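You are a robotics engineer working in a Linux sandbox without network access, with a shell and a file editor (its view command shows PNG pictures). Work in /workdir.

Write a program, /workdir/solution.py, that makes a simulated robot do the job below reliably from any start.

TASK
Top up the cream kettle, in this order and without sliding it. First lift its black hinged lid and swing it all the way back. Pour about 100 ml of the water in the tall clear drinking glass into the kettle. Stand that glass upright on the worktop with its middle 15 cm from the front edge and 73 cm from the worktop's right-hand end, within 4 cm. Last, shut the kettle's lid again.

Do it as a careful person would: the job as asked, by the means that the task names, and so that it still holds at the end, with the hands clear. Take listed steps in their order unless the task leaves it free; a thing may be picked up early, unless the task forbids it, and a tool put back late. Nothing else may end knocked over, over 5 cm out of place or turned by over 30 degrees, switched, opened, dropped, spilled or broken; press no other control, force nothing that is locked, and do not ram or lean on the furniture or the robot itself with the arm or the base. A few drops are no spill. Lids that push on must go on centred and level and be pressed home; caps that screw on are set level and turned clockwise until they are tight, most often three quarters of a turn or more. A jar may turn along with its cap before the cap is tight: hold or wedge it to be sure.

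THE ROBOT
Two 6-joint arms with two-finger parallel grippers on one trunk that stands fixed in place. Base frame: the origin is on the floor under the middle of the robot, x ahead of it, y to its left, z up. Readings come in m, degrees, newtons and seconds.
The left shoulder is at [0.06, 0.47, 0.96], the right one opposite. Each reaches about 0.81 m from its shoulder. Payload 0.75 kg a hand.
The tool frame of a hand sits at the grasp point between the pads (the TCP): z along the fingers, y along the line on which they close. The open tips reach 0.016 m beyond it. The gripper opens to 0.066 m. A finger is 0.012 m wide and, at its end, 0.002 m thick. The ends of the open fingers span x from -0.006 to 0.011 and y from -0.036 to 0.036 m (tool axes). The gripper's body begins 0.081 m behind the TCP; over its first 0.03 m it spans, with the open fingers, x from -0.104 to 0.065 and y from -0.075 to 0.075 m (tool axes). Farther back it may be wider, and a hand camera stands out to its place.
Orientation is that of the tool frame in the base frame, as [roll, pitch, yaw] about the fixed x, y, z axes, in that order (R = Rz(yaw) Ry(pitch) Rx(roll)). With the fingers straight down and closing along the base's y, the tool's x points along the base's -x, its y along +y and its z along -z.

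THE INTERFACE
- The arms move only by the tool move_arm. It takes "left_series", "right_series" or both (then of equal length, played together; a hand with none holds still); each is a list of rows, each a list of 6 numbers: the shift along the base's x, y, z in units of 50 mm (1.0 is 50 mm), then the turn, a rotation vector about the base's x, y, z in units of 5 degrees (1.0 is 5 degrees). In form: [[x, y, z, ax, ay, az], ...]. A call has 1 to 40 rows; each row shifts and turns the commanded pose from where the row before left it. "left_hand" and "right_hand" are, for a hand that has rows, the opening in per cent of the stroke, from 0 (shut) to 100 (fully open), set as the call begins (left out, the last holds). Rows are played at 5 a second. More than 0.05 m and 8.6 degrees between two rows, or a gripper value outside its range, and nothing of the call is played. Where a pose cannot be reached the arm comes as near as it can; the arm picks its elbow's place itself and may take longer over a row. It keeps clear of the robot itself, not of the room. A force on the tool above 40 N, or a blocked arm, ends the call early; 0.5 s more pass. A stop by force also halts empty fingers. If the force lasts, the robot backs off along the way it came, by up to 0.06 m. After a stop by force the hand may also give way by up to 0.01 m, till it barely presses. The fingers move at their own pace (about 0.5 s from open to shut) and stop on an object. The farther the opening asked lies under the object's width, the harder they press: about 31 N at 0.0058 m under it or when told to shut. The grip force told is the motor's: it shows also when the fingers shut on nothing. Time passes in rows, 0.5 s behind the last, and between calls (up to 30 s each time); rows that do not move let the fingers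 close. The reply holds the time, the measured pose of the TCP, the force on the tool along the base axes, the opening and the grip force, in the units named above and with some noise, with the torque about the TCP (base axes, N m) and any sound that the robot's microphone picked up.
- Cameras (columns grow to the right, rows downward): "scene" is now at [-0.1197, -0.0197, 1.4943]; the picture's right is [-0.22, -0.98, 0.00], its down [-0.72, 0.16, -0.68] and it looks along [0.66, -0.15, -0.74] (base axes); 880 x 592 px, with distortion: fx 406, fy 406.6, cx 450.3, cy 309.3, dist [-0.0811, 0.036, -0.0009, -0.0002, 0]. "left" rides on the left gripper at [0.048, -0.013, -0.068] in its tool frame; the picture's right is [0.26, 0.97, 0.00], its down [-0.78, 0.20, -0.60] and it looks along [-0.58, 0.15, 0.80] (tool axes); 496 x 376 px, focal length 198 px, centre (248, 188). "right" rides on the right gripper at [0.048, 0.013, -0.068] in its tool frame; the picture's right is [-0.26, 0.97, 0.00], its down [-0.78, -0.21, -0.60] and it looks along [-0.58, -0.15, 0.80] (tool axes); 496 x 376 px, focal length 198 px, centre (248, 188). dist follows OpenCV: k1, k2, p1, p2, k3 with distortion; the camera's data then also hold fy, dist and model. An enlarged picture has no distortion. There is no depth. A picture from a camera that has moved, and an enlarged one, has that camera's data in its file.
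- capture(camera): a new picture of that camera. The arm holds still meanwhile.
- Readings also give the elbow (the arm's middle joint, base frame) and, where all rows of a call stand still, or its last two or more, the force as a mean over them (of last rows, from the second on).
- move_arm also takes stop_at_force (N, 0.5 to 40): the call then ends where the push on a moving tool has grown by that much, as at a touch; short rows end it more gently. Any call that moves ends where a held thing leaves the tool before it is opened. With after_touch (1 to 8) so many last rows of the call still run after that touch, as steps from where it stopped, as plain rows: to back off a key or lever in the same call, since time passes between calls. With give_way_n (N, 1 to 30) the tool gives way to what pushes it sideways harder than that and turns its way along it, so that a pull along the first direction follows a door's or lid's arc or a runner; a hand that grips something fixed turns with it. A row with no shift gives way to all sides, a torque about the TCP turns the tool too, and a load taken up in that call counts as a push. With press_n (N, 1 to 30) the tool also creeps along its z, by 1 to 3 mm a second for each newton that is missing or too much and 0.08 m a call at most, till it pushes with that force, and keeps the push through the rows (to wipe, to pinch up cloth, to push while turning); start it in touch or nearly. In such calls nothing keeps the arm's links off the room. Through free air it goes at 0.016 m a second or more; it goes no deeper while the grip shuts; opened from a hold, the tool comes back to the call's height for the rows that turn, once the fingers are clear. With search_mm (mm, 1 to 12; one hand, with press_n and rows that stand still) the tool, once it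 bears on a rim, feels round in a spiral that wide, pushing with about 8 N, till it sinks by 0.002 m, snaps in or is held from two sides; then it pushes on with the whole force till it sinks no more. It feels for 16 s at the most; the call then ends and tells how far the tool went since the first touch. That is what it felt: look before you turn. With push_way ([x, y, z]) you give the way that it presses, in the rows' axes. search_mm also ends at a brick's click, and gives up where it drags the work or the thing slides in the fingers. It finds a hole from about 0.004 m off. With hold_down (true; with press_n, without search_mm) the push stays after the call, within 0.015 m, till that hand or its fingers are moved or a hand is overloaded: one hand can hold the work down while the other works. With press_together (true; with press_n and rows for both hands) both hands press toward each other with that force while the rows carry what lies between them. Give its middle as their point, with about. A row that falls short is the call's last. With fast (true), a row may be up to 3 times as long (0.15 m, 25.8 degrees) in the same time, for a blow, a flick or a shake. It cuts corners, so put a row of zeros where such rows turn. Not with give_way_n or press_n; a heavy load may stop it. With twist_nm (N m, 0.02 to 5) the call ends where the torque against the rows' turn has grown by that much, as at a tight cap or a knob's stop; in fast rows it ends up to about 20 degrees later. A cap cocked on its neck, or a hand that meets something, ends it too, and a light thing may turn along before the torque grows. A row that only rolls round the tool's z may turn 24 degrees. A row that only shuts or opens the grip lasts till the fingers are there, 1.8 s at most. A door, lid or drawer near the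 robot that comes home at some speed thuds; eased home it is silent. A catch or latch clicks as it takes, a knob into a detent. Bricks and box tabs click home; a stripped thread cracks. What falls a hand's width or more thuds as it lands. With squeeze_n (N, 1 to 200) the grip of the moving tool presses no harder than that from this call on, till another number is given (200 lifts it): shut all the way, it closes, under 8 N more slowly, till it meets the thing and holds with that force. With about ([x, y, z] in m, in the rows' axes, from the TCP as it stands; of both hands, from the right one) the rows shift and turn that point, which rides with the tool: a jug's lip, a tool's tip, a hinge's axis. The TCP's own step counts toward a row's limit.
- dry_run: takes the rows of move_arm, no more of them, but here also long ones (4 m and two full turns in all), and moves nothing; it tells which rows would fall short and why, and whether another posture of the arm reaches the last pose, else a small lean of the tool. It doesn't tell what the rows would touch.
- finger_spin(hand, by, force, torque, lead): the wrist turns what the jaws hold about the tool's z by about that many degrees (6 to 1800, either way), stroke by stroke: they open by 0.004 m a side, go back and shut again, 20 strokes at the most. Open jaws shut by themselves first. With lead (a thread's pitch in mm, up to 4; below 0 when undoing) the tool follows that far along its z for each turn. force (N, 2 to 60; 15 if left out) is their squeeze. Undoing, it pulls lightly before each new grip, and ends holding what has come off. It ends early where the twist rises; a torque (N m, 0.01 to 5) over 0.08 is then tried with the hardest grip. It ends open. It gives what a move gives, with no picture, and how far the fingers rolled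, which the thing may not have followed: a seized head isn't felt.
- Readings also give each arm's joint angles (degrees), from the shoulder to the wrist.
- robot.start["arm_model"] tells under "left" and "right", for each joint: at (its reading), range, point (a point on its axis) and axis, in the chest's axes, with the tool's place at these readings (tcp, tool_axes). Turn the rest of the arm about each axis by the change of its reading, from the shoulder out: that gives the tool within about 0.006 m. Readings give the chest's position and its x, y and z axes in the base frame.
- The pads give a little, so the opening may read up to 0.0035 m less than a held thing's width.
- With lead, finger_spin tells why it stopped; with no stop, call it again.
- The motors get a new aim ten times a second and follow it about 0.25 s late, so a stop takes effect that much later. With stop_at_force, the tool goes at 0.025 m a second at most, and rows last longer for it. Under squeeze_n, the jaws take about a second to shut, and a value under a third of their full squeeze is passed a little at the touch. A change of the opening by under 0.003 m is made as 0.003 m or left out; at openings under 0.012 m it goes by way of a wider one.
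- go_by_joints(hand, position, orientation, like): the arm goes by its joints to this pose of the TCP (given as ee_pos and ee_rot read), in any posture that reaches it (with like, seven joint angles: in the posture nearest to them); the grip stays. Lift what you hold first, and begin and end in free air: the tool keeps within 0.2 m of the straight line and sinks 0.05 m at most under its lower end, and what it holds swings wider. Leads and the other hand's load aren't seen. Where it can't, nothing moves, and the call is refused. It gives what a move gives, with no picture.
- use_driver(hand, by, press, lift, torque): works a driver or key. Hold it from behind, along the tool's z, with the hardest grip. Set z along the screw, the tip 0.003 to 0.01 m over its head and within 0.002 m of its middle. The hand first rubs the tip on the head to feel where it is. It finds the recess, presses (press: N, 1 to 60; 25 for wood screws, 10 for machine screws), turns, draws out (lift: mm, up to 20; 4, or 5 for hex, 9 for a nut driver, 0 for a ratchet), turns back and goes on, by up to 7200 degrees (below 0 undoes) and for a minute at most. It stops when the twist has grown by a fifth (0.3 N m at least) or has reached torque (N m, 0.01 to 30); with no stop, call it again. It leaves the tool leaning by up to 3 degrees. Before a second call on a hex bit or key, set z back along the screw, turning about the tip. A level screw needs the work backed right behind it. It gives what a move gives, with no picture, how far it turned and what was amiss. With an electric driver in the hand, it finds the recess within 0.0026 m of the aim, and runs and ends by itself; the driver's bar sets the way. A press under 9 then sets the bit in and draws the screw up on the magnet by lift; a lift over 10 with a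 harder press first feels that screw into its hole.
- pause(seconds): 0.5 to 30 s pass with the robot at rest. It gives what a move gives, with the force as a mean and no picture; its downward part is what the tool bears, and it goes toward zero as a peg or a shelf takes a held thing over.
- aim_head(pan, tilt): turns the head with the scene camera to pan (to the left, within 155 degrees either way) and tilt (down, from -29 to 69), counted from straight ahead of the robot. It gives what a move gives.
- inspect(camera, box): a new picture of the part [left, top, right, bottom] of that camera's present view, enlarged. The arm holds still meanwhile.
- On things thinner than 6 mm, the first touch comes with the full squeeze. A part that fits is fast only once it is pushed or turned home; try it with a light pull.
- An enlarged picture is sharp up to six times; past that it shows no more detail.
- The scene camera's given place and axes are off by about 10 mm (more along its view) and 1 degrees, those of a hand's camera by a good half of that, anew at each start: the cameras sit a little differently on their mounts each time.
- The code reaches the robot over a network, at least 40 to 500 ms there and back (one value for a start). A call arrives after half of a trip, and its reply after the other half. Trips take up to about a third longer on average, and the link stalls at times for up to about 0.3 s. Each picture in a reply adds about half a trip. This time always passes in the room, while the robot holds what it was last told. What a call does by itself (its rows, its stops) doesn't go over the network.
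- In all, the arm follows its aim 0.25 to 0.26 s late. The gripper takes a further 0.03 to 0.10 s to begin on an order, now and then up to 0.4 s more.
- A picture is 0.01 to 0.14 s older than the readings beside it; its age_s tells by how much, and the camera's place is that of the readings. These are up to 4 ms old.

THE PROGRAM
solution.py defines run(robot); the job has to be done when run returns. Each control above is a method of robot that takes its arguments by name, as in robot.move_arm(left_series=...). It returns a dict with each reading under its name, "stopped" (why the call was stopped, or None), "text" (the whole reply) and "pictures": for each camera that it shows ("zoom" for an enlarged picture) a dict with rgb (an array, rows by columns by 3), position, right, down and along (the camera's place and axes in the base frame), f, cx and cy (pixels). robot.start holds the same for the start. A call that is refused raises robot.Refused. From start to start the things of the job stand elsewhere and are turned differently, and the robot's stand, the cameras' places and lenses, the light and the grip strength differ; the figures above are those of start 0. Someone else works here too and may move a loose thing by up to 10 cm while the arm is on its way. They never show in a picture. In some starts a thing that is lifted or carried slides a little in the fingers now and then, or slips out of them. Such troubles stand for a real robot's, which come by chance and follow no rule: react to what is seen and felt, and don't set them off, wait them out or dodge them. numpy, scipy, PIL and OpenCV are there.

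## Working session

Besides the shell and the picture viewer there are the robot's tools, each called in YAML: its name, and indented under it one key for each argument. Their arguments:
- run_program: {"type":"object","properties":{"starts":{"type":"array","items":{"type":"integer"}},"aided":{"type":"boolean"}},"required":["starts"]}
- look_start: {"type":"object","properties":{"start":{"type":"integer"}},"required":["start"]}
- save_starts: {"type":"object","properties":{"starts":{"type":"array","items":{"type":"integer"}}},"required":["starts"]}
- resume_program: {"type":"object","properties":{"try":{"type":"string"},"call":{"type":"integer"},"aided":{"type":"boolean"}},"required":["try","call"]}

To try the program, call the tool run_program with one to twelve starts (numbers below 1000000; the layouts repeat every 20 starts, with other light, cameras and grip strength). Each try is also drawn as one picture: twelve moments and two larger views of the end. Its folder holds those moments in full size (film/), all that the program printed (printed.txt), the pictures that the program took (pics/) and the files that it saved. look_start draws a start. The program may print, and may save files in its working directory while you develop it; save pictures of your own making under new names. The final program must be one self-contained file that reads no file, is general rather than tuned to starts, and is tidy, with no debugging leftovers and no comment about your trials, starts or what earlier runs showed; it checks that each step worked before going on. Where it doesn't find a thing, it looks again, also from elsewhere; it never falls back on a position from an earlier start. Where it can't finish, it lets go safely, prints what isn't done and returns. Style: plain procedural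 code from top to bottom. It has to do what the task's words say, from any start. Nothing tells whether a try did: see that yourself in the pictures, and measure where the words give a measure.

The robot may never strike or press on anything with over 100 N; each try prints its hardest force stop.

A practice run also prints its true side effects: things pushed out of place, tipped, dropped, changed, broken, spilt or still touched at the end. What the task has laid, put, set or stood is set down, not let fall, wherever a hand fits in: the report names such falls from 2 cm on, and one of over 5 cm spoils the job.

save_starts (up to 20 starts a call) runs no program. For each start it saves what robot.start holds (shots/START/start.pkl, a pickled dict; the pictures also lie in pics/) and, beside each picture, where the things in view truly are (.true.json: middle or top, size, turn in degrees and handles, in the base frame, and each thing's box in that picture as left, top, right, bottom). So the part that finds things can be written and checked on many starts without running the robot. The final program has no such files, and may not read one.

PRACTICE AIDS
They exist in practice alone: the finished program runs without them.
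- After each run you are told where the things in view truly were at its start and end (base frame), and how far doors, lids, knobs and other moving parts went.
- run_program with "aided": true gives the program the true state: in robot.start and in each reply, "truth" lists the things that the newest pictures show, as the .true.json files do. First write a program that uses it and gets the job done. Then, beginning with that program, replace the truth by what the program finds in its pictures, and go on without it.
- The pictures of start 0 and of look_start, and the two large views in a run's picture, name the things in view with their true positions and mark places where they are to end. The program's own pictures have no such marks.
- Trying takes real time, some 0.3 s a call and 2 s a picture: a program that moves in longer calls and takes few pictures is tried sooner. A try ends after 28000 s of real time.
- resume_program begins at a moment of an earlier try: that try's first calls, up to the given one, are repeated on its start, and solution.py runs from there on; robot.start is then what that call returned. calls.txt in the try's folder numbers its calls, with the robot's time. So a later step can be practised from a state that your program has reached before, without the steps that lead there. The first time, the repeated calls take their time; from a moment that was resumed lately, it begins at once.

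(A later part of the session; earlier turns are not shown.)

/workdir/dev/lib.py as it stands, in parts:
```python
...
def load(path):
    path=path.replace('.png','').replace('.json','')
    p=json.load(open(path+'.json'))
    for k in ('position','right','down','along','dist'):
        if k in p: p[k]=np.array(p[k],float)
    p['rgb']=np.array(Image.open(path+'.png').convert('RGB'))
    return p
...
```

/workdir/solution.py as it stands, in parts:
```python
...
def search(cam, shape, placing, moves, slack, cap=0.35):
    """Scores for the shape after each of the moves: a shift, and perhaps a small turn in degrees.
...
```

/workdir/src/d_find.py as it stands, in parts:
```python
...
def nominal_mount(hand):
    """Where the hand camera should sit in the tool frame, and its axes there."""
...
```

View /workdir/pics/z.png

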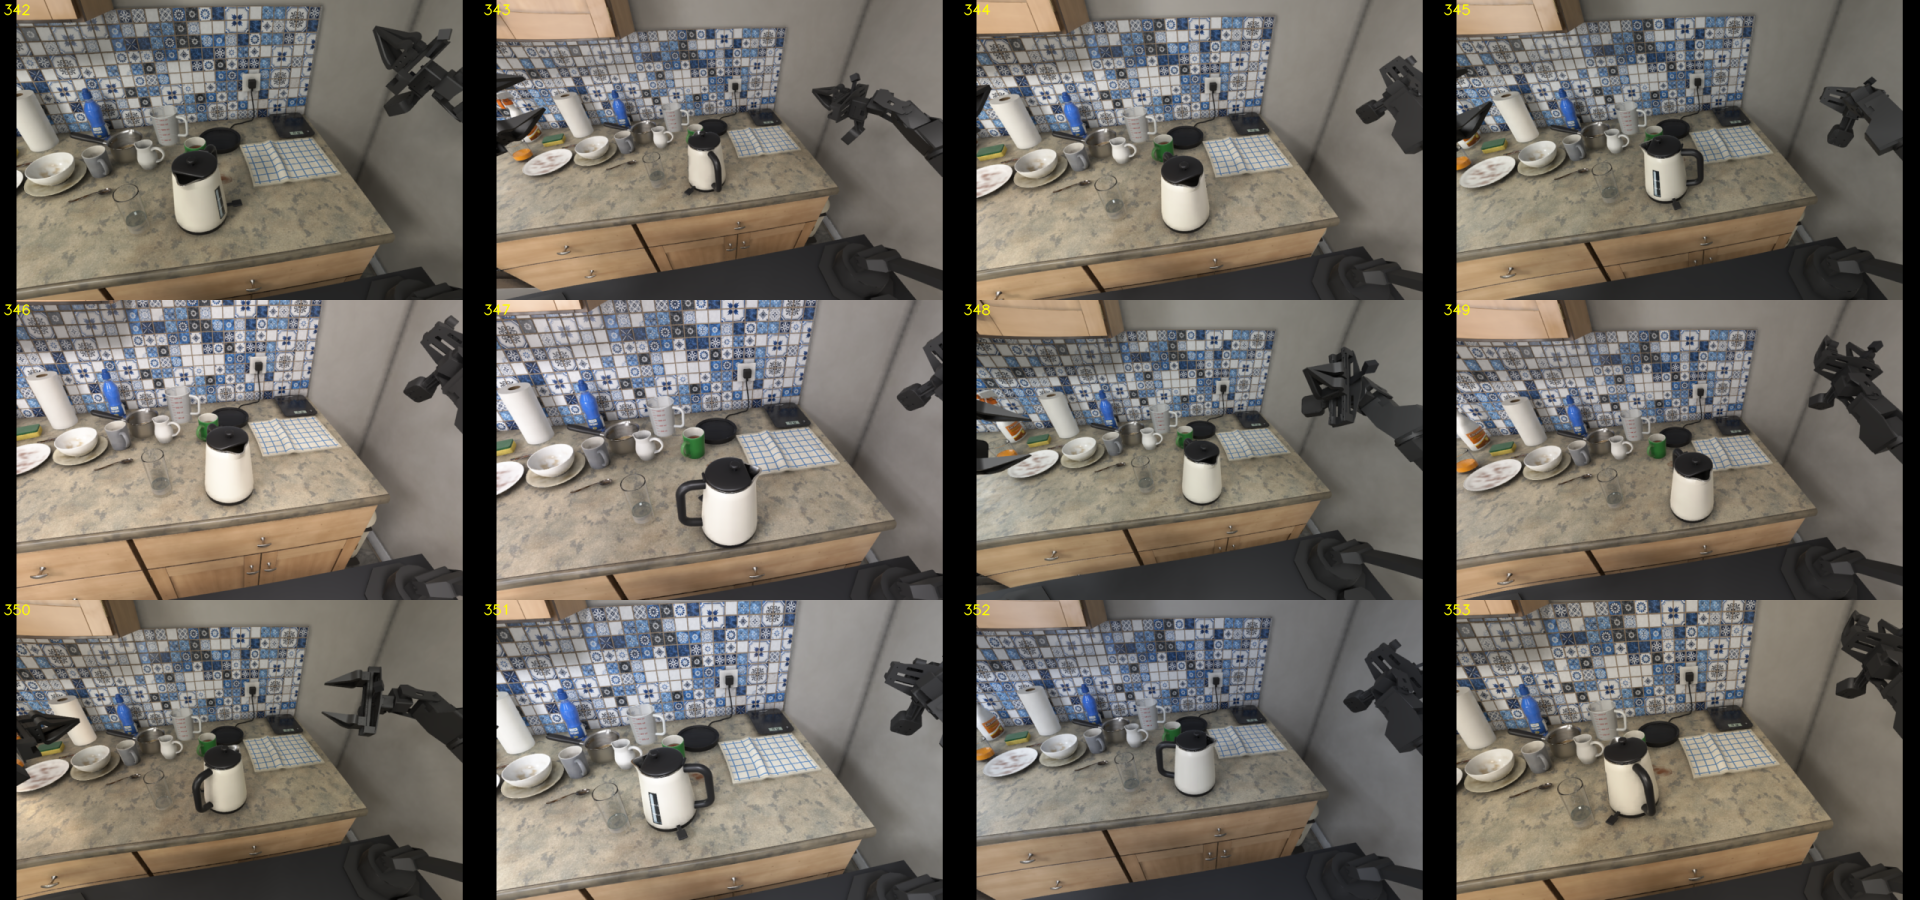

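```bash
cd /workdir && cat > dev/w171.py <<'E'
import glob,re,collections
T=collections.defaultdict(list)
for d in sorted(glob.glob('runs/0[2-4]*_start*')):
    r,s=re.match(r'runs/(\d+)_start(\d+)',d).groups(); s=int(s)
    try: t=open(d+'/printed.txt').read()
    except: continue
    m=re.search(r'Done: (\d+) ml',t)
    if not m: continue
    lag=re.search(r'POUR_LAG = ([\d.]+)',open(d+'/solution.py').read())
    T[s%20].append(f"{r}/{s}:{m.group(1)}({lag.group(1) if lag else '?'}{'*' if 'slid' in t else ''})")
for k in sorted(T): print(k,' '.join(T[k]))
E
python3 dev/w171.py; sed -n 255,345p src/b_plan.py; sed -n 110,160p src/d_find.py
```

```text
0 023/100:101(0.6) 028/120:108(1.0*) 042/320:105(1.0*) 044/320:105(1.0*) 045/340:103(1.0)
1 023/101:95(0.6) 028/121:104(1.0) 042/321:106(1.0) 045/341:95(1.0)
2 024/102:88(0.6) 028/122:105(1.0) 042/322:91(1.0) 046/342:99(1.0)
3 023/103:109(0.6) 028/123:88(1.0) 031/143:92(1.0) 042/323:86(1.0) 044/323:94(1.0) 044/83:109(1.0*) 046/343:89(1.0)
4 024/104:106(0.6) 027/104:107(1.0) 028/124:107(1.0) 042/324:114(1.0) 046/344:110(1.0)
5 024/105:93(0.6*) 028/125:87(1.0) 042/325:99(1.0) 046/345:96(1.0)
6 024/106:104(0.6) 028/126:88(1.0) 042/326:102(1.0) 046/346:108(1.0)
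7 024/107:99(0.6) 028/127:109(1.0) 031/147:110(1.0) 042/327:93(1.0) 046/347:101(1.0)
8 022/88:98(1.1*) 024/108:103(0.6) 028/128:92(1.0) 037/148:105(1.0) 042/328:100(1.0) 044/88:95(1.0) 046/348:101(1.0*)
9 022/89:99(1.1) 028/129:96(1.0) 037/149:103(1.0) 042/329:90(1.0) 044/109:100(1.0) 046/349:92(1.0)
10 022/90:108(1.1) 025/110:104(1.2) 031/130:108(1.0) 037/150:108(1.0) 045/330:107(1.0) 046/350:121(1.0)
11 022/91:107(1.1) 025/111:99(1.2) 031/131:97(1.0) 037/151:98(1.0) 045/331:93(1.0) 046/351:103(1.0)
12 022/92:109(1.1*) 025/112:110(1.2) 031/132:102(1.0) 037/152:105(1.0) 045/332:97(1.0*) 046/352:110(1.0)
13 022/93:115(1.1*) 025/113:113(1.2*) 027/113:113(1.0*) 031/133:117(1.0) 032/133:115(1.0) 037/153:117(1.0) 045/333:113(1.0) 046/353:109(1.0)
14 022/94:108(1.1) 025/114:106(1.2) 031/134:107(1.0) 037/154:102(1.0) 045/334:97(1.0)
15 022/95:107(1.1) 025/115:102(1.2) 031/135:115(1.0) 032/135:114(1.0) 037/155:108(1.0) 045/335:99(1.0)
16 023/96:101(0.6) 025/116:92(1.2) 031/136:94(1.0) 037/156:93(1.0*) 045/336:108(1.0)
17 023/97:94(0.6*) 025/117:104(1.2*) 027/97:113(1.0) 031/137:108(1.0) 037/157:98(1.0) 045/337:105(1.0)
18 023/98:95(0.6) 028/118:105(1.0) 031/138:104(1.0) 037/158:100(1.0) 045/338:115(1.0*)
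19 024/99:99(0.6) 027/99:104(1.0) 028/119:113(1.0) 031/139:112(1.0*) 037/159:100(1.0*) 044/139:100(1.0) 045/339:98(1.0)
    tilts = np.linspace(88, 0, 177)
    return np.interp(millilitres, held_at_tilt(tilts), tilts)


def volume_at(depth):
    """Millilitres in the upright glass when the water lies this far below the rim."""
    return 1e6 * np.pi * BORE_R ** 2 * (GLASS_H - FLOOR_H - depth)


def depth_of(millilitres):
    return GLASS_H - FLOOR_H - millilitres / (1e6 * np.pi * BORE_R ** 2)
    dark = cv2.dilate(cv2.erode(dark, np.ones((11, 11))), np.ones((23, 23)))
    return {**cam, "mask": dark + forearm > 0, "shades": {}}


def rim_in_zoom(cam, expected, span, lean):
    """The placing of a glass whose rim lies within the span of the expected one, and leans from it
    by about so many degrees; and the share of the rim that shows. The picture says little of its distance."""
    shifts = around(cam, expected[:3], span, 0.001, [0])
    x = shifted(expected, shifts[search(cam, rim_shape, expected, shifts, 0.001).argmax()])
    x, borne_out = fit(cam, rim_shape, x, x, [0.0015] * 3 + [1, lean, lean, 1], (0.003, 0.002, 0.0015, 0.001))
    return x, share(borne_out)


def water_in_zoom(cam, x, lean, depths):
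    """How far below the rim of the upright glass x the water lies, and the share of its edge that shows."""
    across = unit(np.cross(x[:3] - cam["position"], Z))
    down = -axes_of(x)[:, 2]
    shifts = grid(np.linspace(-0.002, 0.002, 9) * lean, np.arange(*depths, 0.001)) @ [across, down]
    x = np.r_[x[:6], 0]
    x[6] = shifts[search(cam, water_shape, x, shifts, 0.001, 0.2).argmax()] @ down
    x, borne_out = fit(cam, glass_shape, x, x, [0.003] * 3 + [1, lean, lean, 0.05], (0.004, 0.003, 0.002, 0.001))
    return x, share(np.split(borne_out, 2)[1])


def rings_shown(borne_out):
    return sum(share(ring) for ring in np.split(borne_out, 2))


def glass_from_hand(cam, expected, span, lean):
    """Fits a glass whose water level is known to a hand camera's picture. Either ring is sought
    first, and then the glass is swayed about that ring till the other one fits too."""
    shifts = around(cam, expected[:3], span, 0.0015, np.linspace(-span, span, 11))
    leanings = [shifted(expected, np.r_[0, 0, 0, tip]) for tip in grid(*[[-1.3 * lean, 0, 1.3 * lean]] * 2)]
    sways = grid(np.linspace(-span, span, 7) / 2, *[np.linspace(-2.4, 2.4, 21) * lean] * 2, [0])
    nearer, tips = sways[:, :1], sways[:, 1:]
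    spread, fits = [span] * 3 + [1, lean, lean], []
    for ring, below in ((rim_shape, 0), (water_shape, expected[6])):
        scores = np.array([search(cam, ring, x, shifts, 0.0015, 0.25) for x in leanings])
        k, i = np.unravel_index(scores.argmax(), scores.shape)
        x = fit(cam, ring, shifted(leanings[k], shifts[i]), expected, spread + [1e-4], (0.003, 0.002))[0]
        middle = x[:3] - axes_of(x)[:, 2] * below
        x = np.r_[middle + axes_of(expected)[:, 2] * below, expected[3:]]
        moves = np.c_[nearer * unit(middle - cam["position"]) + np.cross(np.radians(tips), x[:3] - middle), tips]
        scores = search(cam, glass_shape, x, moves, 0.0015, 0.25) - (tips ** 2).sum(1) / lean ** 2 / 2
        x = shifted(x, moves[scores.argmax()])
        fits.append(fit(cam, glass_shape, x, expected, spread + [0.002], (0.004, 0.003, 0.002, 0.001)))
    return max(fits, key=lambda f: rings_shown(f[1]))


def rim_evidence(cam, middles, axes):
    """How well a picture from close by bears out the rim's dark band at each of these middles and
```

```bash
cd /workdir && cat src/e_move.py; head -c 1500 runs/046_start350/calls.txt
```

```text
# ---------------------------------------------------------------- moving and looking

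def call(bot, name, **arguments):
    """Calls the robot, and keeps its readings and what it heard."""
    try:
        reply = getattr(bot["robot"], name)(**arguments)
    except bot["robot"].Refused as refusal:
        raise Trouble(f"{name} was refused: {refusal}") from refusal
    bot["now"] = {**bot["now"], **reply}
    bot["heard"] += "".join(line for line in reply["text"].splitlines() if "heard" in line)
    return reply


def pose(bot, hand):
    return (np.array(bot["now"][hand + "_ee_pos"]),
            Rotation.from_euler("xyz", bot["now"][hand + "_ee_rot"], degrees=True).as_matrix())


def joints(bot, hand):
    return np.delete(bot["now"][hand + "_joint angles"], 2)


def posture_of(bot, hand):
    return int(joints(bot, hand)[4] < 0)


def width(bot, hand):
    return bot["now"][hand + "_gripper_width"]


def against_friction(bot, hand, p, R):
    """The path with each joint sent ahead by its play wherever it turns back, and by its sag."""
    q, _, wrist, _ = arm_joints(hand, p, R)
    q, held_out = q[posture_of(bot, hand)], np.linalg.norm((wrist - SHOULDER[hand])[:, :2], axis=1)
    p, R, first = p.copy(), R.copy(), bot["play"][hand]
    for k in range(1, len(p)):
        bot["play"][hand] = np.clip(bot["play"][hand] + np.clip((q[k] - q[k - 1]) / 0.03, -1, 1), -1, 1)
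        lead = JOINT_PLAY * (bot["play"][hand] - first)
        lead[1] -= SHOULDER_SAG * (held_out[k] - held_out[0])
        plain, ahead = arm_pose(hand, q[k]), arm_pose(hand, q[k] + lead)
        p[k], R[k] = p[k] + ahead[0] - plain[0], ahead[1] @ plain[1].T @ R[k]
    return p, R


def play(bot, hand, p, R, speed, rate, **options):
    """Takes the tool from where it is through the poses, easing in and out. speed and rate are the
    metres and degrees that a row may have; near its full stretch the arm bends and straightens more
    slowly, which keeps the friction down. Returns why it was stopped, or None."""
    here, axes = pose(bot, hand)
    p, R = np.vstack([here, p]), np.concatenate([axes[None], np.reshape(R, (-1, 3, 3))])
    shifts, turns = np.diff(p, axis=0), turn_between(R[:-1], R[1:])
    spare = reach_to_spare(hand, p, R)
    bending = np.abs(np.diff(spare)) / np.maximum((np.minimum(spare[:-1], spare[1:]) - 0.035) / 4, 0.003)
    effort = np.max([np.linalg.norm(shifts, axis=1) / speed, np.linalg.norm(turns, axis=1) / rate, bending], 0) + 1e-6
    count = int(effort.sum()) + 3
    pace = np.minimum(np.minimum(np.arange(count) + 1, count - np.arange(count)), 3)
    pace = np.r_[0, pace, [0] * min(count // 5, 3)]
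    at = np.interp(np.cumsum(pace) / pace.sum() * effort.sum(), np.cumsum(np.r_[0, effort]), np.arange(len(p)))
    k = np.minimum(at.astype(int), len(shifts) - 1)
    part = (at - k)[:, None]
    P, Q = against_friction(bot, hand, p[k] + part * shifts[k], rotation(part * turns[k]) @ R[k])
    rows = np.hstack([np.diff(P, axis=0) / 0.05, turn_between(Q[:-1], Q[1:]) / 5])
    for first in range(0, len(rows), 40):
        stopped = call(bot, "move_arm", **{hand + "_series": rows[first:first + 40].tolist()}, **options)["stopped"]
        if stopped:
            bot["play"][hand] = np.array([0, 1, 1, 0, 0, 0.0])
            return stopped
    dbg_move(bot, hand, here, axes, p[-1], R[-1])


def follow(bot, hand, p, R, speed=0.03, rate=6.0):
    """The same for a move that has to reach its end."""
    stopped = play(bot, hand, p, R, speed, rate)
    if stopped:
        raise Trouble(f"the {hand} arm was stopped: {stopped}")
    if np.linalg.norm(pose(bot, hand)[0] - np.reshape(p, (-1, 3))[-1]) > 0.035:
        raise Trouble(f"the {hand} arm did not get where it was sent")


def settle(bot, hand, p, R, within=(3, 3, 3), tries=4, speed=0.012):
    """Goes to the pose, to within so many millimetres along each of the tool's axes."""
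    for _ in range(tries):
        here, axes = pose(bot, hand)
        if (1000 * np.abs((p - here) @ R) < within).all() and np.linalg.norm(turn_between(axes, R)) < 1.5:
            break
        follow(bot, hand, p, R, speed, 4.0)


def set_grip(bot, hand, opening):
    call(bot, "move_arm", **{hand + "_series": [[0.0] * 6] * 4, hand + "_hand": opening})


def balls_of(bot, hand):
    """The arm as it stands, as a list of middles and radii."""
    return list(zip(*arm_balls(hand, *pose(bot, hand), hand_balls(width(bot, hand)))))


def go_by_joints(bot, hand, q):
    p, R = arm_pose(hand, q)
    bot["play"][hand] = np.clip(bot["play"][hand] + q - joints(bot, hand), -1, 1)
    call(bot, "go_by_joints", hand=hand, position=p.tolist(), like=np.insert(q, 2, 0).tolist(),
         orientation=Rotation.from_matrix(R).as_euler("xyz", degrees=True).tolist())


def travel(bot, room, hand, end, posture, opening):
    """Moves an empty hand through free air to the pose. If its wrist has to be set another way for
    that, this is done first with the arm folded; where there is no direct way, by a straight wrist."""
    set_grip(bot, hand, opening)
    wanted = folded(arm_joints(hand, *end)[0][posture])
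    if np.abs(wanted - joints(bot, hand))[3:].max() > 60 or wanted[4] * joints(bot, hand)[4] < 0:
        fold(bot, room, hand)
        try:
            go_by_joints(bot, hand, wanted)
        except Trouble:
            dbg('REFUSED', joints(bot, hand), wanted)
            for q in (folded(joints(bot, hand)), wanted):
                go_by_joints(bot, hand, np.r_[q[:4], 8 * np.sign(q[4]), q[5]])
            go_by_joints(bot, hand, wanted)
    fly(bot, room, hand, end)


def fly(bot, room, hand, end):
    p, R = plan_route(room, hand, posture_of(bot, hand), pose(bot, hand), end, hand_balls(width(bot, hand)),
                      balls_of(bot, OTHER[hand]))
    follow(bot, hand, p[1:], R[1:])


def is_folded(bot, hand):
    return np.abs(folded(joints(bot, hand)) - joints(bot, hand)).max() < 25


def fold(bot, room, hand):
    """Takes an empty hand up and back, clear of the work and of the head camera's view."""
    if not is_folded(bot, hand):
        fly(bot, room, hand, arm_pose(hand, folded(joints(bot, hand))))


def head_picture(bot):
    bot["view"] = remounted(call(bot, "capture", camera="scene")["pictures"]["scene"], bot["head"])
    return bot["view"]


def aim_head(bot, pan, tilt):
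    call(bot, "aim_head", pan=float(pan), tilt=float(tilt))
    return head_picture(bot)


def head_zoom(bot, place, reach):
    """An enlarged picture of all within the reach of this place."""
    for _ in range(2):
        view = bot["view"]
        middle, half = project(view, place), reach * pixels_per_metre(view, place[None])
        size = np.array(view["rgb"].shape[1::-1])
        if (middle > half).all() and (middle < size - half).all():
            break
        way = unit(place - view["position"])
        aim_head(bot, bearing(way), np.clip(-np.degrees(np.arcsin(way[2])), -25, 65))
    box = np.r_[np.maximum(middle - half, 0), np.minimum(middle + half, size)]
    return remounted(call(bot, "inspect", camera="scene", box=[int(v) for v in box])["pictures"]["zoom"], bot["head"])


def hand_picture(bot, hand):
    return from_hand(hand, call(bot, "capture", camera=hand)["pictures"][hand], bot["mount"][hand])


def offset_of(bot, hand, seen, expected):
    """How far the tool's read place lies from its true one, and the turn from its true axes to its
    read ones, given where its camera sees a thing whose true placing is the expected one."""
    turned = axes_of(seen) @ axes_of(expected).T
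    here = pose(bot, hand)[0]
    return here - expected[:3] - turned.T @ (here - seen[:3]), turned
1 1.7 s aim_head
2 2.0 s capture
3 4.0 s aim_head
4 4.3 s capture
5 6.0 s aim_head
6 6.4 s capture
7 7.2 s capture
8 7.8 s inspect
9 9.5 s capture
10 10.4 s inspect
11 12.3 s move_arm
12 16.6 s go_by_joints
13 22.8 s move_arm
14 23.2 s inspect
15 23.8 s capture
16 28.9 s move_arm
17 29.3 s capture
18 34.3 s move_arm
19 34.6 s capture
20 39.7 s move_arm
21 40.0 s capture
22 45.6 s move_arm
23 47.0 s move_arm
24 48.5 s move_arm
25 50.5 s move_arm
26 52.0 s move_arm
27 53.7 s move_arm
28 55.3 s move_arm
29 56.9 s move_arm
30 59.0 s move_arm
31 61.1 s move_arm
32 63.1 s move_arm
33 65.2 s move_arm
34 67.2 s move_arm
35 69.3 s move_arm
36 71.3 s move_arm
37 73.3 s move_arm
38 75.4 s move_arm
39 77.9 s move_arm
40 80.0 s move_arm
41 87.5 s move_arm
42 87.8 s capture
43 88.5 s inspect
44 90.6 s capture
45 91.5 s inspect
46 97.1 s move_arm
47 101.1 s go_by_joints
48 104.7 s move_arm
49 105.0 s capture
50 110.1 s move_arm
51 110.5 s capture
52 112.3 s move_arm
53 112.7 s capture
54 115.4 s move_arm
55 117.2 s move_arm
56 117.6 s capture
57 118.4 s inspect
58 120.9 s move_arm
59 124.3 s move_arm
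60 124.7 s capture
61 126.6 s move_arm
62 127.0 s capture
63 131.1 s move_arm
64 131.4 s capture
65 132.3 s inspect
66 132.9 s inspect
67 137.8 s move_arm
68 138.2 s capture
69 145.6 s move_arm
70 148.4 s pause
71 153.7 s move_arm
72 154.0 s capture
73 158.8 s move_arm
74 159.2 s capture
75 162.6 s move_arm
76 162.9 s capture
77 165.7 s move_arm
78 166.0 s capture
79 167.0 s inspect
80 168.8 s 
```

```bash
cd /workdir && for d in runs/02[2-7]_start* runs/03[2-6]_start* runs/044_start*; do [ -f $d/log.txt ] || continue; t=$(grep -h ' tilt ' $d/log.txt | sed 's/^ *//' | cut -c1-60 | tr '\n' '|'); [ -n "$t" ] && echo "$(basename $d) $t $(grep -ho 'Done.*' $d/printed.txt)"; done; sed -n 205,256p src/b_plan.py; cat runs/046_start350/pics/086_right.json
```

```text
022_start88 [70] tilt 76.671 reached 76.377 | Done: 98 ml poured.
022_start89 [68] tilt 78.646 reached 78.689 | Done: 99 ml poured.
022_start90 [72] tilt 82.06 reached 82.716 | Done: 108 ml poured.
022_start91 [105] tilt 82.549 reached 82.671 | Done: 107 ml poured.
022_start92 [107] tilt 76.999 reached 77.173 | Done: 109 ml poured.
022_start93 [103] tilt 83.141 reached 83.177 | Done: 115 ml poured.
022_start94 [66] tilt 76.441 reached 76.985 | Done: 108 ml poured.
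022_start95 [68] tilt 77.574 reached 77.601 | Done: 107 ml poured.
023_start100 [68] tilt 76.991 reached 76.866 | Done: 101 ml poured.
023_start101 [101] tilt 78.7 reached 79.003 | Done: 95 ml poured.
023_start103 [69] tilt 75.862 reached 74.736 |[117] tilt 76.838 reached 77.036 | Done: 109 ml poured.
023_start96 [106] tilt 77.148 reached 78.117 | Done: 101 ml poured.
023_start97 [70] tilt 79.497 reached 79.43 | Done: 94 ml poured.
023_start98 [71] tilt 79.944 reached 79.709 | Done: 95 ml poured.
023_start99 [72] tilt 80.025 reached 80.321 | 
024_start102 [73] tilt 80.001 reached 79.842 | Done: 88 ml poured.
024_start104 [68] tilt 81.117 reached 81.476 | Done: 106 ml poured.
024_start105 [137] tilt 78.367 reached 78.509 | Done: 93 ml poured.
024_start106 [72] tilt 78.832 reached 78.568 |[121] tilt 79.84 reached 79.943 | Done: 104 ml poured.
024_start107 [88] tilt 77.256 reached 77.395 | Done: 99 ml poured.
024_start108 [73] tilt 80.379 reached 80.439 | Done: 103 ml poured.
024_start109 [103] tilt 76.559 reached 76.56 | 
024_start99 [74] tilt 80.023 reached 80.049 | Done: 99 ml poured.
025_start110 [69] tilt 81.705 reached 81.704 | Done: 104 ml poured.
025_start111 [105] tilt 80.237 reached 80.401 | Done: 99 ml poured.
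025_start112 [68] tilt 80.663 reached 80.861 | Done: 110 ml poured.
025_start113 [133] tilt 82.794 reached 82.826 | Done: 113 ml poured.
025_start114 [67] tilt 79.24 reached 79.367 | Done: 106 ml poured.
025_start115 [68] tilt 79.538 reached 79.498 | Done: 102 ml poured.
025_start116 [100] tilt 78.496 reached 78.364 | Done: 92 ml poured.
025_start117 [124] tilt 78.689 reached 78.544 | Done: 104 ml poured.
027_start104 [97] tilt 81.5 reached 81.489 | Done: 107 ml poured.
027_start113 [162] tilt 82.645 reached 82.967 | Done: 113 ml poured.
027_start97 [94] tilt 79.902 reached 79.912 |[138] tilt 81.357 reached 81.34 | Done: 113 ml poured.
027_start99 [146] tilt 80.43 reached 80.849 | Done: 104 ml poured.
032_start133 [106] tilt 83.078 reached 83.162 | Done: 115 ml poured.
032_start135 [72] tilt 77.855 reached 77.857 | Done: 114 ml poured.
044_start109 [70] tilt 76.942 reached 77.008 | Done: 100 ml poured.
044_start139 [104] tilt 80.367 reached 80.813 | Done: 100 ml poured.
044_start320 [69] tilt 76.256 reached 76.016 | Done: 105 ml poured.
044_start323 [71] tilt 78.141 reached 77.716 | Done: 94 ml poured.
044_start83 [72] tilt 79.904 reached 79.09 |[117] tilt 80.967 reached 80.746 | Done: 109 ml poured.
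044_start88 [72] tilt 76.57 reached 76.632 | Done: 95 ml poured.

def plan_route(room, hand, posture, start, end, balls, others=(), foot=None):
    """A smooth path between two poses that is easy for the arm and clear of the room. Its turns
    stray from the shortest only about the vertical, so a glass stays upright. Given the place of
    that glass's foot in the tool frame, the path keeps it low over the worktop where it can."""
    def paths(bends, steps):
        t = np.linspace(0, 1, steps)[:, None]
        stray = np.hstack([9 * t * (1 - t) ** 3, 15 * (t * (1 - t)) ** 2, 9 * t ** 3 * (1 - t)]) @ bends
        return (start[0] + t * (end[0] - start[0]) + stray[..., :3],
                turn(Z, stray[..., 3]) @ rotation(t * turn_between(start[1], end[1])) @ start[1])

    found, strides = (-np.inf, np.zeros((3, 4))), [0.08, 0.15, 0.3, 0.6, 1, 0.3]
    for _ in range(40):
        stride = strides.pop() if np.isfinite(found[0]) else np.linspace(0, 1.2, 300)[:, None, None]
        drawn = DICE.normal(size=(300, 3, 4)) * [0.07, 0.05, 0.07, 18] * (DICE.random((300, 1, 4)) < 0.6)
        bends = found[1] + stride * drawn
        p, R = paths(bends, 25)
        steps = np.linalg.norm(np.diff(p, axis=1), axis=-1)
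        wanted = np.full(p.shape[:2], 40.0)
        for terminus in (start, end):
            there = gaps(room, hand, *terminus, balls, others)
            wanted = np.minimum(wanted, there + 250 * np.linalg.norm(p - terminus[0], axis=-1))
        bonus = -15 * steps.sum(1) - 0.02 * np.abs(bends[:, :, 3]).sum(1)
        if foot is not None:
            feet = (p + R @ foot)[:, 1:]
            exposed = np.maximum(feet[..., 2] - WORKTOP_Z - LIFT, 2 * (room["edge"] + 0.04 - feet[..., 0]))
            bonus -= 30 * (steps * np.clip(exposed / 0.04, 0, 1)).sum(1)
        margin = only(ease(hand, p[:, 1:], R[:, 1:]), posture)
        best = best_of(np.where(np.minimum(margin, 20) + bonus > found[0], margin, -np.inf),
                       lambda i: (gaps(room, hand, p[i], R[i], balls, others) - wanted[i]).min(1) + 25, bonus, 25)
        if best and best[0] > found[0]:
            found = best[0], bends[best[1]]
        if not strides:
            return paths(found[1], 60)
    raise Trouble(f"the {hand} arm has no clear way")


def folded(q):
    """The joints with the arm folded up out of the way and the wrist left as it is."""
    return np.r_[5, -40, 110, q[3:]]


def held_at_tilt(degrees):
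    """Millilitres that stay in the glass at this tilt."""
    across = np.linspace(-1, 1, 201) * BORE_R
    depth = np.clip(GLASS_H - FLOOR_H - (BORE_R - across) * np.tan(np.radians(degrees))[..., None], 0, None)
    return 1e6 * (depth * 2 * np.sqrt(BORE_R ** 2 - across ** 2)).sum(-1) * BORE_R / 100


def tilt_that_leaves(millilitres):
    tilts = np.linspace(88, 0, 177)
    return np.interp(millilitres, held_at_tilt(tilts), tilts)
{"position": [0.398, -0.0669, 1.2206], "right": [0.6145, -0.2111, 0.7601], "down": [-0.1615, -0.9768, -0.1407], "along": [0.7722, -0.0363, -0.6343], "f": 197.8, "cx": 248.0, "cy": 188.0, "age_s": 0.086}
```

```bash
cd /workdir && grep -n "def pour_path" -B1 -A62 src/b_plan.py | sed -n 1,110p; cat src/z_dbg.py; grep -v "^ *[0-9.]* *move" runs/044_start88/log.txt | cut -c1-200 | sed -n 1,70p
```

```text
106-
107:def pour_path(room, hold, option, tilts):
108-    """Tool poses that bring the lip over the kettle while tilting the glass. An option gives the
109-    fingers' azimuth, the side to which the foot swings, the tilt axis's skew, the lip's place over
110-    the mouth, and its shift from there when upright; both toward the foot, toward the arm and up."""
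111-    option, tilts = np.asarray(option)[..., None, :], np.asarray(tilts)
112-    azimuth, side = option[..., 0], np.sign(option[..., 1])
113-    axis = turn(Z, azimuth + option[..., 2])[..., 0]
114-    foot_way = side[..., None] * np.cross(Z, axis)
115-    tip = turn(axis, side * tilts)
116-    shift = option[..., 3:6] + option[..., 6:9] * np.clip(1 - tilts[:, None] / 58, 0, 1) ** [2, 2, 1]
117-    lip = (room["kettle"] + Z * (RIM_Z + shift[..., 2:]) + foot_way * (STREAM_THROW + shift[..., :1])
118-           - axis * shift[..., 1:2])
119-    return carrying(hold, lip - apply(tip, Z * GLASS_H - foot_way * GLASS_R), tip @ turn(Z, azimuth))
120-
121-
122-def plan_pour(room, grip, hold):
123-    """How the glass can be poured from with this grip: the score and the option for pour_path."""
124-    hand, way, posture = grip
125-    low = np.array([-10, -1, -25, -0.02, -0.02, 0.04, 0, 0, 0])
126-    high = np.array([70, 1, 25, 0.02, 0.02, 0.085, 0.14, 0.08, 0.14])
127-    found = (-np.inf, None, None)
128-    for stride in (1, 1, 0.2, 0.15, 0.1, 0.07):
129-        if stride == 1 or found[1] is None:
130-            drawn = DICE.uniform(low, high, (1500, 9))
131-        else:
132-            drawn = np.clip(found[2] + stride * (high - low) * DICE.normal(size=(500, 9)), low, high)
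133-        options = np.c_[bearing(room["kettle"] - SHOULDER[hand]) + way * INWARD[hand] * drawn[:, 0], drawn[:, 1:]]
134-        p, R = pour_path(room, hold, options, [0, 10, 20, 30, 40, 50, 60, 72, 84])
135-        roll = arm_joints(hand, p[:, 0], R[:, 0])[0][posture, :, 3]
136-        margin = np.where(roll * way * (1 - 2 * posture) > 10, only(ease(hand, p, R), posture), -np.inf)
137-        bonus = (9 + 3 * way - 0.1 * np.abs(drawn[:, 2]) - (np.hypot(drawn[:, 3], drawn[:, 4]) / 0.012) ** 2
138-                 - 200 * drawn[:, 5] - drawn[:, 6:] @ [5, 5, 20] - strain(hand, p, R))
139-        best = best_of(np.where(np.minimum(margin, 20) + bonus > found[0], margin, -np.inf),
140-                       lambda i: gaps({**room, "glass": None}, hand, p[i], R[i], loaded_balls(hold)).min(1), bonus, 24)
141-        if best and best[0] > found[0]:
142-            found = best[0], options[best[1]], drawn[best[1]]
143-    return found[:2]
144-
145-
146-def side_path(foot, azimuth):
147-    """Poses from which the hand looks at an upright glass, far and near, the grip and the lift."""
148-    R = tool_axes(azimuth, GRIP_PITCH)[..., None, :, :]
149-    back, up = np.array([[0.08, 0.045, 0, 0], [0.085, 0.003, 0, LIFT]])[..., None]
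150-    p = foot[..., None, :] + Z * (GRIP_HEIGHT + up) - turn(Z, azimuth)[..., None, :, 0] * back
151-    return p, np.broadcast_to(R, p.shape + (3,))
152-
153-
154-def side_access(room, hand, way, feet):
155-    """How easily the hand takes or leaves the glass at these places, and from which azimuths;
156-    both as [posture, place]."""
157-    offsets = np.arange(10, 81, 7.)
158-    azimuths = bearing(feet - SHOULDER[hand])[:, None] + way * INWARD[hand] * offsets
159-    p, R = side_path(feet[:, None], azimuths)
160-    margin = ease(hand, p, R)
161-    gap, easy = np.zeros(azimuths.shape), np.isfinite(margin.max(0))
162-    gap[easy] = gaps({**room, "glass": None}, hand, p[easy], R[easy], hand_balls(0.066)).min(1)
163-    bonus = -0.03 * np.abs(offsets - (35, 60, 15)[room["troubles"] % 3]) - (way < 0) - strain(hand, p, R)
164-    score = np.where(gap > 0, np.minimum(margin, 20) - 30 * np.maximum(1 - gap / 30, 0) + bonus, -np.inf)
165-    return score.max(-1), azimuths[np.arange(len(feet)), score.argmax(-1)]
166-
167-
168-def goal_of(room):
169-    return np.array([room["edge"] + GOAL_FROM_EDGE, room["end"] + GOAL_FROM_END, WORKTOP_Z])


_n=[0]; _calls=[0]; _log=[]
_call=call
def call(bot,name,**a):
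    _calls[0]+=1; r=_call(bot,name,**a)
    if r.get('stopped'): dbg('STOPPED',name,r['stopped'])
    return r
def dbg(*a,pic=None):
    np.set_printoptions(suppress=True,precision=4,linewidth=200)
    t=' '.join((str(round(float(v),3)) if isinstance(v,(float,np.floating)) else str(v)) for v in a).replace('np.float64','').replace('array','')
    if pic:
        _n[0]+=1; cam,shape,x=pic; im=np.clip(255*(cam['rgb']/255)**0.75,0,255).astype(np.uint8)
        if shape:
            P,uv,n,shows,line=outline(cam,shape,x)
            for u in uv[shows]:
                if np.all(np.abs(u)<5000): cv2.circle(im,tuple(int(v) for v in np.round(u*16)),int(im.shape[1]/32),(0,255,0),-1,cv2.LINE_AA,4)
        cv2.imwrite(f'd{_n[0]:02d}_{a[0].replace(" ","_")}.jpg',im[...,::-1]); t=f'd{_n[0]:02d} '+t
        import pickle; pickle.dump(({k:(np.uint8(v) if k=='rgb' else v) for k,v in cam.items() if k!='shades'},x,_calls[0]),open(f'd{_n[0]:02d}.pkl','wb'))
    with open('log.txt','a') as f: f.write(f'[{_calls[0]}] {t}\n')
def dbg_move(bot,hand,p0,R0,p,R):
    k=posture_of(bot,hand); q0,q1,q=(arm_joints(hand,*x)[0][k] for x in ((p0,R0),(p,R),pose(bot,hand)))
    with open('moves.txt','a') as f: f.write(f"[{_calls[0]}] {hand} d {np.linalg.norm(p-p0)*1000:.0f} err {((pose(bot,hand)[0]-p)*1000).round(1)} q {q.round()[:3]} dq {(q1-q0).round(1)} qerr {(q-q1).round(2)} F {np.linalg.norm(bot['now'][hand+'_ft_force']):.0f} spare {arm_joints(hand,p,R)[3]*1000:.0f}\n")
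[6] corner ((0.28900000000000015), (-0.6299999999999998)) head [-0.0011 -0.0013 -0.0268 -0.2084 -1.1782 -1.5477]
[6] mount left [(([ 0.0084, -0.0022, -0.0051]), 0.99)]
[6] mount right [(([ 0.0023,  0.0011, -0.0078]), 0.99)]
[8] d01 kettle [ 0.4046 -0.105   1.1052 20.3301  0.0874  0.2145  0.    ] 0.906
[10] d02 glass [ 0.471  -0.3486  1.0601  0.0002 -0.0042 -0.183   0.0601] 0.979 0.896 198.893
[10] STEP poured 0.0 lid 0 to goal [ 0.032  -0.4486  0.    ]
[14] d03 kettle check [ 0.0001 -0.     -0.0009  0.01    0.0985  0.2323  0.    ] 0.912 0.824
[15] d04 knob look left 45.0 0.5 [0.0215 0.0057 0.0028] [-0.3488  0.4317  2.2517] [ 42.3  23.3  68.5 -90.1 -44.1 -48. ]
[17] d05 knob look left 30.0 0.846 [0.0204 0.0059 0.0033] [-0.704  -0.0058  2.3254] [ 44.   23.   67.6 -98.8 -42.6 -53.6]
[19] d06 knob look left 15.0 0.933 [0.0197 0.0065 0.0042] [-0.9213 -0.1512  2.516 ] [  44.9   21.4   69.2 -103.5  -38.2  -64.6]
[21] d07 knob look left 0.0 0.886 [0.0196 0.0066 0.0041] [-1.     -0.2106  2.2598] [  47.4   19.2   73.1 -108.8  -32.9  -76. ]
[21] arm error [ 0.8402 -0.064   0.1001 -0.6466 -2.0492  0.2641 -0.0051 -0.0013 -0.0011  0.0928 -0.0595  0.3942] [([ 0.3, -0.2, -0.3]), ([-0. ,  0.1,  0.4]), ([-0.2,  0.1, -0.1])]
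[24] knob grip 0.023 [-1.0003  1.778   0.1522] [-81.0664  13.       0.008 ]
[42] d08 kettle [ 0.4057 -0.1059  1.1051 21.6122  0.1878  0.2116 82.8424] 0.824
[44] d09 glass [ 0.4711 -0.3487  1.0601  0.0003  0.0143 -0.2167  0.0602] 0.979 0.917 198.784
[44] STEP poured 0.109 lid 82.0 to goal [ 0.0321 -0.4487  0.    ]
[44] carry plan ('right', 1, 1) 15.653 pour 15.653 [ 0.464 -0.34   0.91 ] 18.831 18.831
[44] carry plan ('right', 1, 1) 4.181 pour -inf [ 0.464 -0.34   0.91 ] 18.831 18.831
[48] d10 glass look right 1.438 [ 0.003  -0.0095  0.0141] [ 4.9599  2.7038 -0.    ] 0.06
[50] d11 glass look right 1.249 [ 0.0054 -0.0107  0.0116] [5.0575 2.6721 0.001 ] 0.06
[52] d12 glass look right 1.188 [ 0.0059 -0.0113  0.0117] [5.0814 2.6116 0.0008] 0.06
[53] at glass [-0.0009 -0.      0.0003] [-13.4, -1.2, 0.7]
[54] glass grip 0.061 32.8
[55] rim 9.115 [ 3.  0. 60. -0. -2.] stay 13.76
[55] in fingers right [0. 0. 0.] 0.061
[56] d13 held right 0.025 [ 2.9337 -0.7466  0.    ] [-0.0011 -0.0004] 1.0
[57] pour plan 0 [71.3919  0.7854 10.9502 -0.0024  0.0032  0.0645  0.1096  0.      0.0733]
[57] carry [[0.18, -0.35, 0.02], [0.15, -0.31, 0.03], [0.1, -0.28, 0.03], [0.05, -0.24, 0.04], [0.0, -0.21, 0.06], [-0.03, -0.17, 0.09], [-0.04, -0.14, 0.14], [-0.04, -0.1, 0.18]] [17 15  3 24]
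[59] rim 10.063 [ 2. -0. 60.  1. -2.] stay 14.68
[59] in fingers right [0. 0. 0.] 0.061
[61] rim 10.268 [ 2. -0. 59.  1. -2.] stay 9.956
[61] in fingers right [0. 0. 0.] 0.061
[63] rim 10.569 [ 2. -1. 60.  1. -2.] stay 13.009
[63] in fingers right [0. 0. 0.] 0.061
[65] rim 13.032 [ 2. -1. 60.  1. -2.] stay 14.884
[65] in fingers right [0. 0. 0.] 0.061
[66] d14 held right 0.025 [ -6.8035  15.2398 -12.9416] [-0.0517 -0.2086] 0.323
[66] d15 held right 0.06 [ -1.0799  -5.3846 -75.6638] [0.01   0.1527] 0.344
[67] d16 kettle check [ 0.0001  0.0001 -0.0014 -0.1909  0.0775  0.0822  1.1316] 0.757 0.714
[69] rim 8.736 [ 2. -1. 60.  0. -2.] stay 10.673
[69] in fingers right [0. 0. 0.] 0.061
[71] d17 pouring 76.57
[72] tilt 76.57 reached 76.632 
[74] rim 13.383 [ 1. -1. 60.  1. -2.] stay 14.366
[74] in fingers right [0. 0. 0.] 0.061
[74] carry [[-0.03, -0.09, 0.18], [-0.04, -0.11, 0.17], [-0.04, -0.14, 0.14], [-0.02, -0.18, 0.1], [0.0, -0.21, 0.07], [0.04, -0.24, 0.05], [0.09, -0.28, 0.03], [0.15, -0.32, 0.03]] [31 16 12]
[76] rim 11.037 [ 1. -1. 59.  0. -2.] stay 12.38
[76] in fingers right [0. 0. 0.] 0.061
[78] rim 10.129 [ 2. -1. 60.  1. -2.] stay 12.971
[78] in fingers right [0. 0. 0.] 0.061
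[80] rim 12.681 [ 1. -1. 60.  1. -2.] stay 13.816
[80] in fingers right [0. 0. 0.] 0.061
[81] d18 held right 0.025 [-0.0361 -1.0546  0.5888] [0.356  0.0997] 0.879
[83] d19 held right 0.025 [-0.3585  0.0393 -0.5974] [ 0.4288 -0.7806] 0.966
[84] near [-0.001   0.0008  0.0056] [1.1, -1.5, 3.1]
[85] STOPPED move_arm stopped in row 7 (right hand): the force on the tool changed by as much as was asked; the commanded pose now lies on the row's line, as far along as the tool got
[85] down 0.006 -0.0 [-0.5, 1.8, -0.8]
[90] d20 kettle [ 0.4057 -0.1059  1.1051 21.5964  0.1876  0.2126 82.8162] 0.824
[92] d21 glass [ 0.4649 -0.3399  1.0595  0.0001  0.0102 -0.0298  0.0966] 0.958 1.0 104.434
[92] STEP poured 94.46 lid 82.0 to goal [ 0.0259 -0.4399  0.    ]
[92] carry plan ('right', -1, 0) 10.272 pour -inf [0.364 0.06  0.91 ] 17.831 17.831
[96] d22 glass look right 1.521 [-0.0061 -0.0091 -0.0087] [ 5.7127  0.523  -0.0002] 0.097
[98] d23 glass look right 1.323 [-0.0054 -0.0114 -0.0063] [5.2928 0.8349 0.0001] 0.097
[100] d24 glass look right 1.104 [-0.0053 -0.0113 -0.0061] [5.5236 0.9242 0.    ] 0.097
[101] at glass [-0.0019  0.0008 -0.0009] [-12.5, -6.8, 1.6]
[102] glass grip 0.061 33.0
[103] rim 4.548 [13. -1. 57.  0. -2.] stay 9.48
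[103] in fingers right [0. 0. 0.] 0.061
[104] d25 held right 0.025 [ 0.5865 -1.2737  0.    ] [0.0062 0.0101] 0.929
[105] carry [[0.17, -0.34, 0.02], [0.13, -0.29, 0.03], [0.06, -0.25, 0.03], [-0.0, -0.2, 0.03], [-0.04, -0.15, 0.03], [-0.05, -0.09, 0.04], [-0.02, -0.02, 0.04], [0.04, 0.04, 0.04]] [13 13  3 16  9  5
```

```bash
cd /workdir && cat > dev/w172.py <<'E'
exec(open('/workdir/dev/lib.py').read())
import re
def tool_of(path,hand):
    c=json.load(open(path)); 
    p,R=nominal_mount(hand)[:2]
    C=np.array([c['right'],c['down'],c['along']]).T
    return c,C
print(nominal_mount('right'))
import inspect
E
python3 dev/w172.py; sed -n 60,76p src/d_find.py; sed -n 200,240p src/d_find.py; grep -n "def with_pose" -A8 src/*.py; ls runs/028_start118/pics | grep json | tr '\n' ' '; echo; cat runs/028_start118/calls.txt | tr '\n' ';' | cut -c1-2600
```

```text
(array([ 0.0475,  0.0131, -0.0678]), array([[-0.2588, -0.7754, -0.576 ],
       [ 0.9659, -0.2078, -0.1543],
       [ 0.    , -0.5963,  0.8027]]))
    return error


def likely_places(cam, room, shape, height, step, count):
    """The best few places on the worktop for a round shape at this height, best first."""
    shifts = grid(np.arange(0.02, 0.4, step), np.arange(-0.06, 0.06, step), [0])
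    middles = [np.array([room["edge"], y, WORKTOP_Z + height]) for y in room["end"] + np.arange(0.06, 1.0, 0.12)]
    scores = np.concatenate([search(cam, shape, np.r_[m, 0, 0, 0, 0], shifts, step) for m in middles])
    places = np.concatenate([m + shifts for m in middles])
    found = []
    for _ in range(count):
        found.append(places[scores.argmax()])
        scores[np.linalg.norm(places - found[-1], axis=1) < 0.04] = -np.inf
    return found


def kettle_in_zoom(cam, top):
    (middle,), (axes,) = placed(state[None])
    return middle - axes[:, 2] * GLASS_H, axes


def nominal_mount(hand):
    """Where the hand camera should sit in the tool frame, and its axes there."""
    side = INWARD[hand]
    right = unit([-0.2588 * side, 0.9659, 0])
    along = unit([-0.5760, -0.1543 * side, 0.8027])
    along = unit(along - right * (along @ right))
    return np.array([0.0475, 0.0131 * side, -0.0678]), np.stack([right, np.cross(along, right), along], 1)


def hand_mount(hand, picture):
    """The hand camera's true place and axes in the tool frame, from the open fingers in its
    picture, and the share of their edges that bears this out."""
    place, axes = nominal_mount(hand)
    cam = with_pose({**picture, "shades": {}}, place, axes)
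    expected = np.r_[place * [1, 0, 1], 0, 0, 0, 0]
    shifts = grid(*[np.arange(-0.024, 0.0241, 0.002)] * 3)
    x = shifted(expected, shifts[search(cam, finger_shape, expected, shifts, 0.002, 0.6).argmax()])
    x, borne_out = fit(cam, finger_shape, x, expected, [0.005] * 3 + [0.4] * 4, (0.004, 0.002, 0.001))
    return expected[:3] + axes_of(x).T @ (place - x[:3]), axes_of(x).T @ axes, share(borne_out)


def from_hand(hand, picture, mount):
    """A hand camera's picture with its true mount, and with the open fingers masked."""
    place, axes = nominal_mount(hand)
    R = camera_axes(picture) @ axes.T
    tcp = picture["position"] - R @ place
    cam = with_pose(picture, tcp + R @ mount[0], R @ mount[1])
    finger = np.array([[.0115, .0347, .018], [-.002, .032, .018], [-.025, .037, -.05], [-.02, .09, -.05],
                       [.03, .07, -.045], [.021, .048, -.02]])
    mask = np.zeros(picture["rgb"].shape[:2], np.uint8)
    for s in (1, -1):
        cv2.fillPoly(mask, [np.int32(project(cam, tcp + finger * [1, s, 1] @ R.T))], 1)
    return {**cam, "mask": mask > 0, "shades": {}}


def kettle_from_hand(cam, expected, last):
    """The kettle's placing as a hand camera sees it, and the share of its outline that shows.
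src/c_vision.py:25:def with_pose(cam, position, axes):
src/c_vision.py-26-    return {**cam, "position": position, "right": axes[:, 0], "down": axes[:, 1], "along": axes[:, 2]}
src/c_vision.py-27-
src/c_vision.py-28-
src/c_vision.py-29-def pixels_per_metre(cam, P):
src/c_vision.py-30-    return cam["f"] / max(np.median((P - cam["position"]) @ cam["along"]), 0.02)
src/c_vision.py-31-
src/c_vision.py-32-
src/c_vision.py-33-def shades(cam, blur, channels=(0, 1, 2)):
000_left.json 000_right.json 000_scene.json 002_scene.json 004_scene.json 006_scene.json 008_right.json 010_right.json 013_right.json 014_scene.json 015_zoom.json 016_scene.json 017_zoom.json 022_zoom.json 023_left.json 026_left.json 029_left.json 031_left.json 063_scene.json 064_zoom.json 065_scene.json 066_zoom.json 071_right.json 075_right.json 077_right.json 082_right.json 083_zoom.json 087_right.json 089_right.json 092_right.json 093_zoom.json 094_zoom.json 101_right.json 103_right.json 106_right.json 107_zoom.json 109_zoom.json 116_scene.json 117_zoom.json 118_scene.json 119_zoom.json 122_right.json 126_right.json 128_right.json 132_right.json 133_zoom.json 137_right.json 139_right.json 140_zoom.json 141_zoom.json 148_right.json 150_right.json 152_right.json 153_zoom.json 155_zoom.json 164_scene.json 165_zoom.json 166_scene.json 167_zoom.json 171_right.json 176_right.json 179_right.json 183_right.json 184_zoom.json 188_right.json 190_right.json 192_right.json 194_right.json 196_right.json 197_zoom.json 199_zoom.json 206_scene.json 207_zoom.json 208_scene.json 209_zoom.json 213_left.json 217_left.json 221_left.json 225_left.json 226_zoom.json 229_left.json 230_zoom.json 232_zoom.json 239_scene.json 240_zoom.json 241_scene.json 242_zoom.json 246_zoom.json 250_scene.json 251_zoom.json 252_scene.json 253_zoom.json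 
1 1.5 s aim_head;2 1.5 s capture;3 3.1 s aim_head;4 3.2 s capture;5 4.5 s aim_head;6 4.5 s capture;7 7.1 s move_arm;8 7.2 s capture;9 9.5 s move_arm;10 9.6 s capture;11 11.9 s move_arm;12 12.0 s capture;13 12.2 s capture;14 12.4 s inspect;15 13.6 s capture;16 14.1 s inspect;17 15.6 s move_arm;18 17.5 s go_by_joints;19 23.2 s move_arm;20 23.2 s inspect;21 23.4 s capture;22 28.3 s move_arm;23 28.4 s capture;24 33.3 s move_arm;25 33.4 s capture;26 38.1 s move_arm;27 38.2 s capture;28 43.6 s move_arm;29 44.8 s move_arm;30 46.5 s move_arm;31 47.7 s move_arm;32 49.1 s move_arm;33 50.4 s move_arm;34 52.2 s move_arm;35 54.0 s move_arm;36 55.8 s move_arm;37 57.6 s move_arm;38 59.3 s move_arm;39 61.1 s move_arm;40 62.9 s move_arm;41 64.7 s move_arm;42 66.4 s move_arm;43 68.2 s move_arm;44 69.8 s move_arm;45 71.6 s move_arm;46 76.5 s move_arm;47 77.8 s move_arm;48 80.4 s move_arm;49 81.6 s move_arm;50 84.3 s move_arm;51 84.4 s capture;52 84.6 s inspect;53 85.8 s capture;54 86.3 s inspect;55 90.3 s move_arm;56 95.0 s go_by_joints;57 98.2 s move_arm;58 98.3 s capture;59 102.7 s move_arm;60 103.9 s move_arm;61 104.0 s capture;62 105.4 s move_arm;63 105.5 s capture;64 107.7 s move_arm;65 108.9 s move_arm;66 110.5 s move_arm;67 110.6 s capture;68 111.9 s inspect;69 114.0 s move_arm;70 117.8 s move_arm;71 117.9 s capture;72 120.5 s move_arm;73 120.5 s capture;74 125.0 s move_arm;75 125.0 s capture;76 126.2 s inspect;77 126.4 s inspect;78 130.8 s move_arm;79 136.5 s move_arm;80 139.1 s pause;81 143.9 s move_arm;82 143.9 s capture;83 148.9 s move_arm;84 148.9 s capture;85 152.2 s move_arm;86 152.3 s capture;87 153.6 s inspect;88 154.9 s move_arm;89 155.0 s inspect;90 157.1 s move_arm;91 158.9 s move_arm;92 160.5 s move_arm;93 163.1 s move_arm;94 166.8 s move_arm;95 166.9 s capture;96 167.1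 s inspect;97 168.3 s capture;98 168.8 s inspect;99 172.8 s move_arm;100 176.3 s move_arm;101 176.4 s capture;102 180.7 s move_arm;103 181.9 s move_arm;104 182.0 s capture;105 183.4 s move_arm;106 183.5 s capture;107 185.9 s move_arm;108 187.1 s move_arm;109 188.7 s move_arm;110 188.7 s capture;111 190.0 s inspect;112 192.1 s move_arm;113 194.7 s move_arm;114 194.7 s capture;115 199.1 s move_arm;116 199.2 s capture;117 200.4 s inspect;118 200.6 s inspect;119 205.4 s move_arm;120 209.2 s move_arm;121 211.7 s pause;122 216.5 s move_arm;123 216.5 s capture;124 221.3 s move_arm;125 221.3 s capture;126 224.7 s move_arm;127 224.8 s capture;128 225.0 s inspect;129 226.5 s move_arm;130 226.6 s inspect;131 228.6 s move_arm;132 230.4 s move_arm;133 231.8 s move_arm;134 233.9 s move_arm;135 236.4 s 
```

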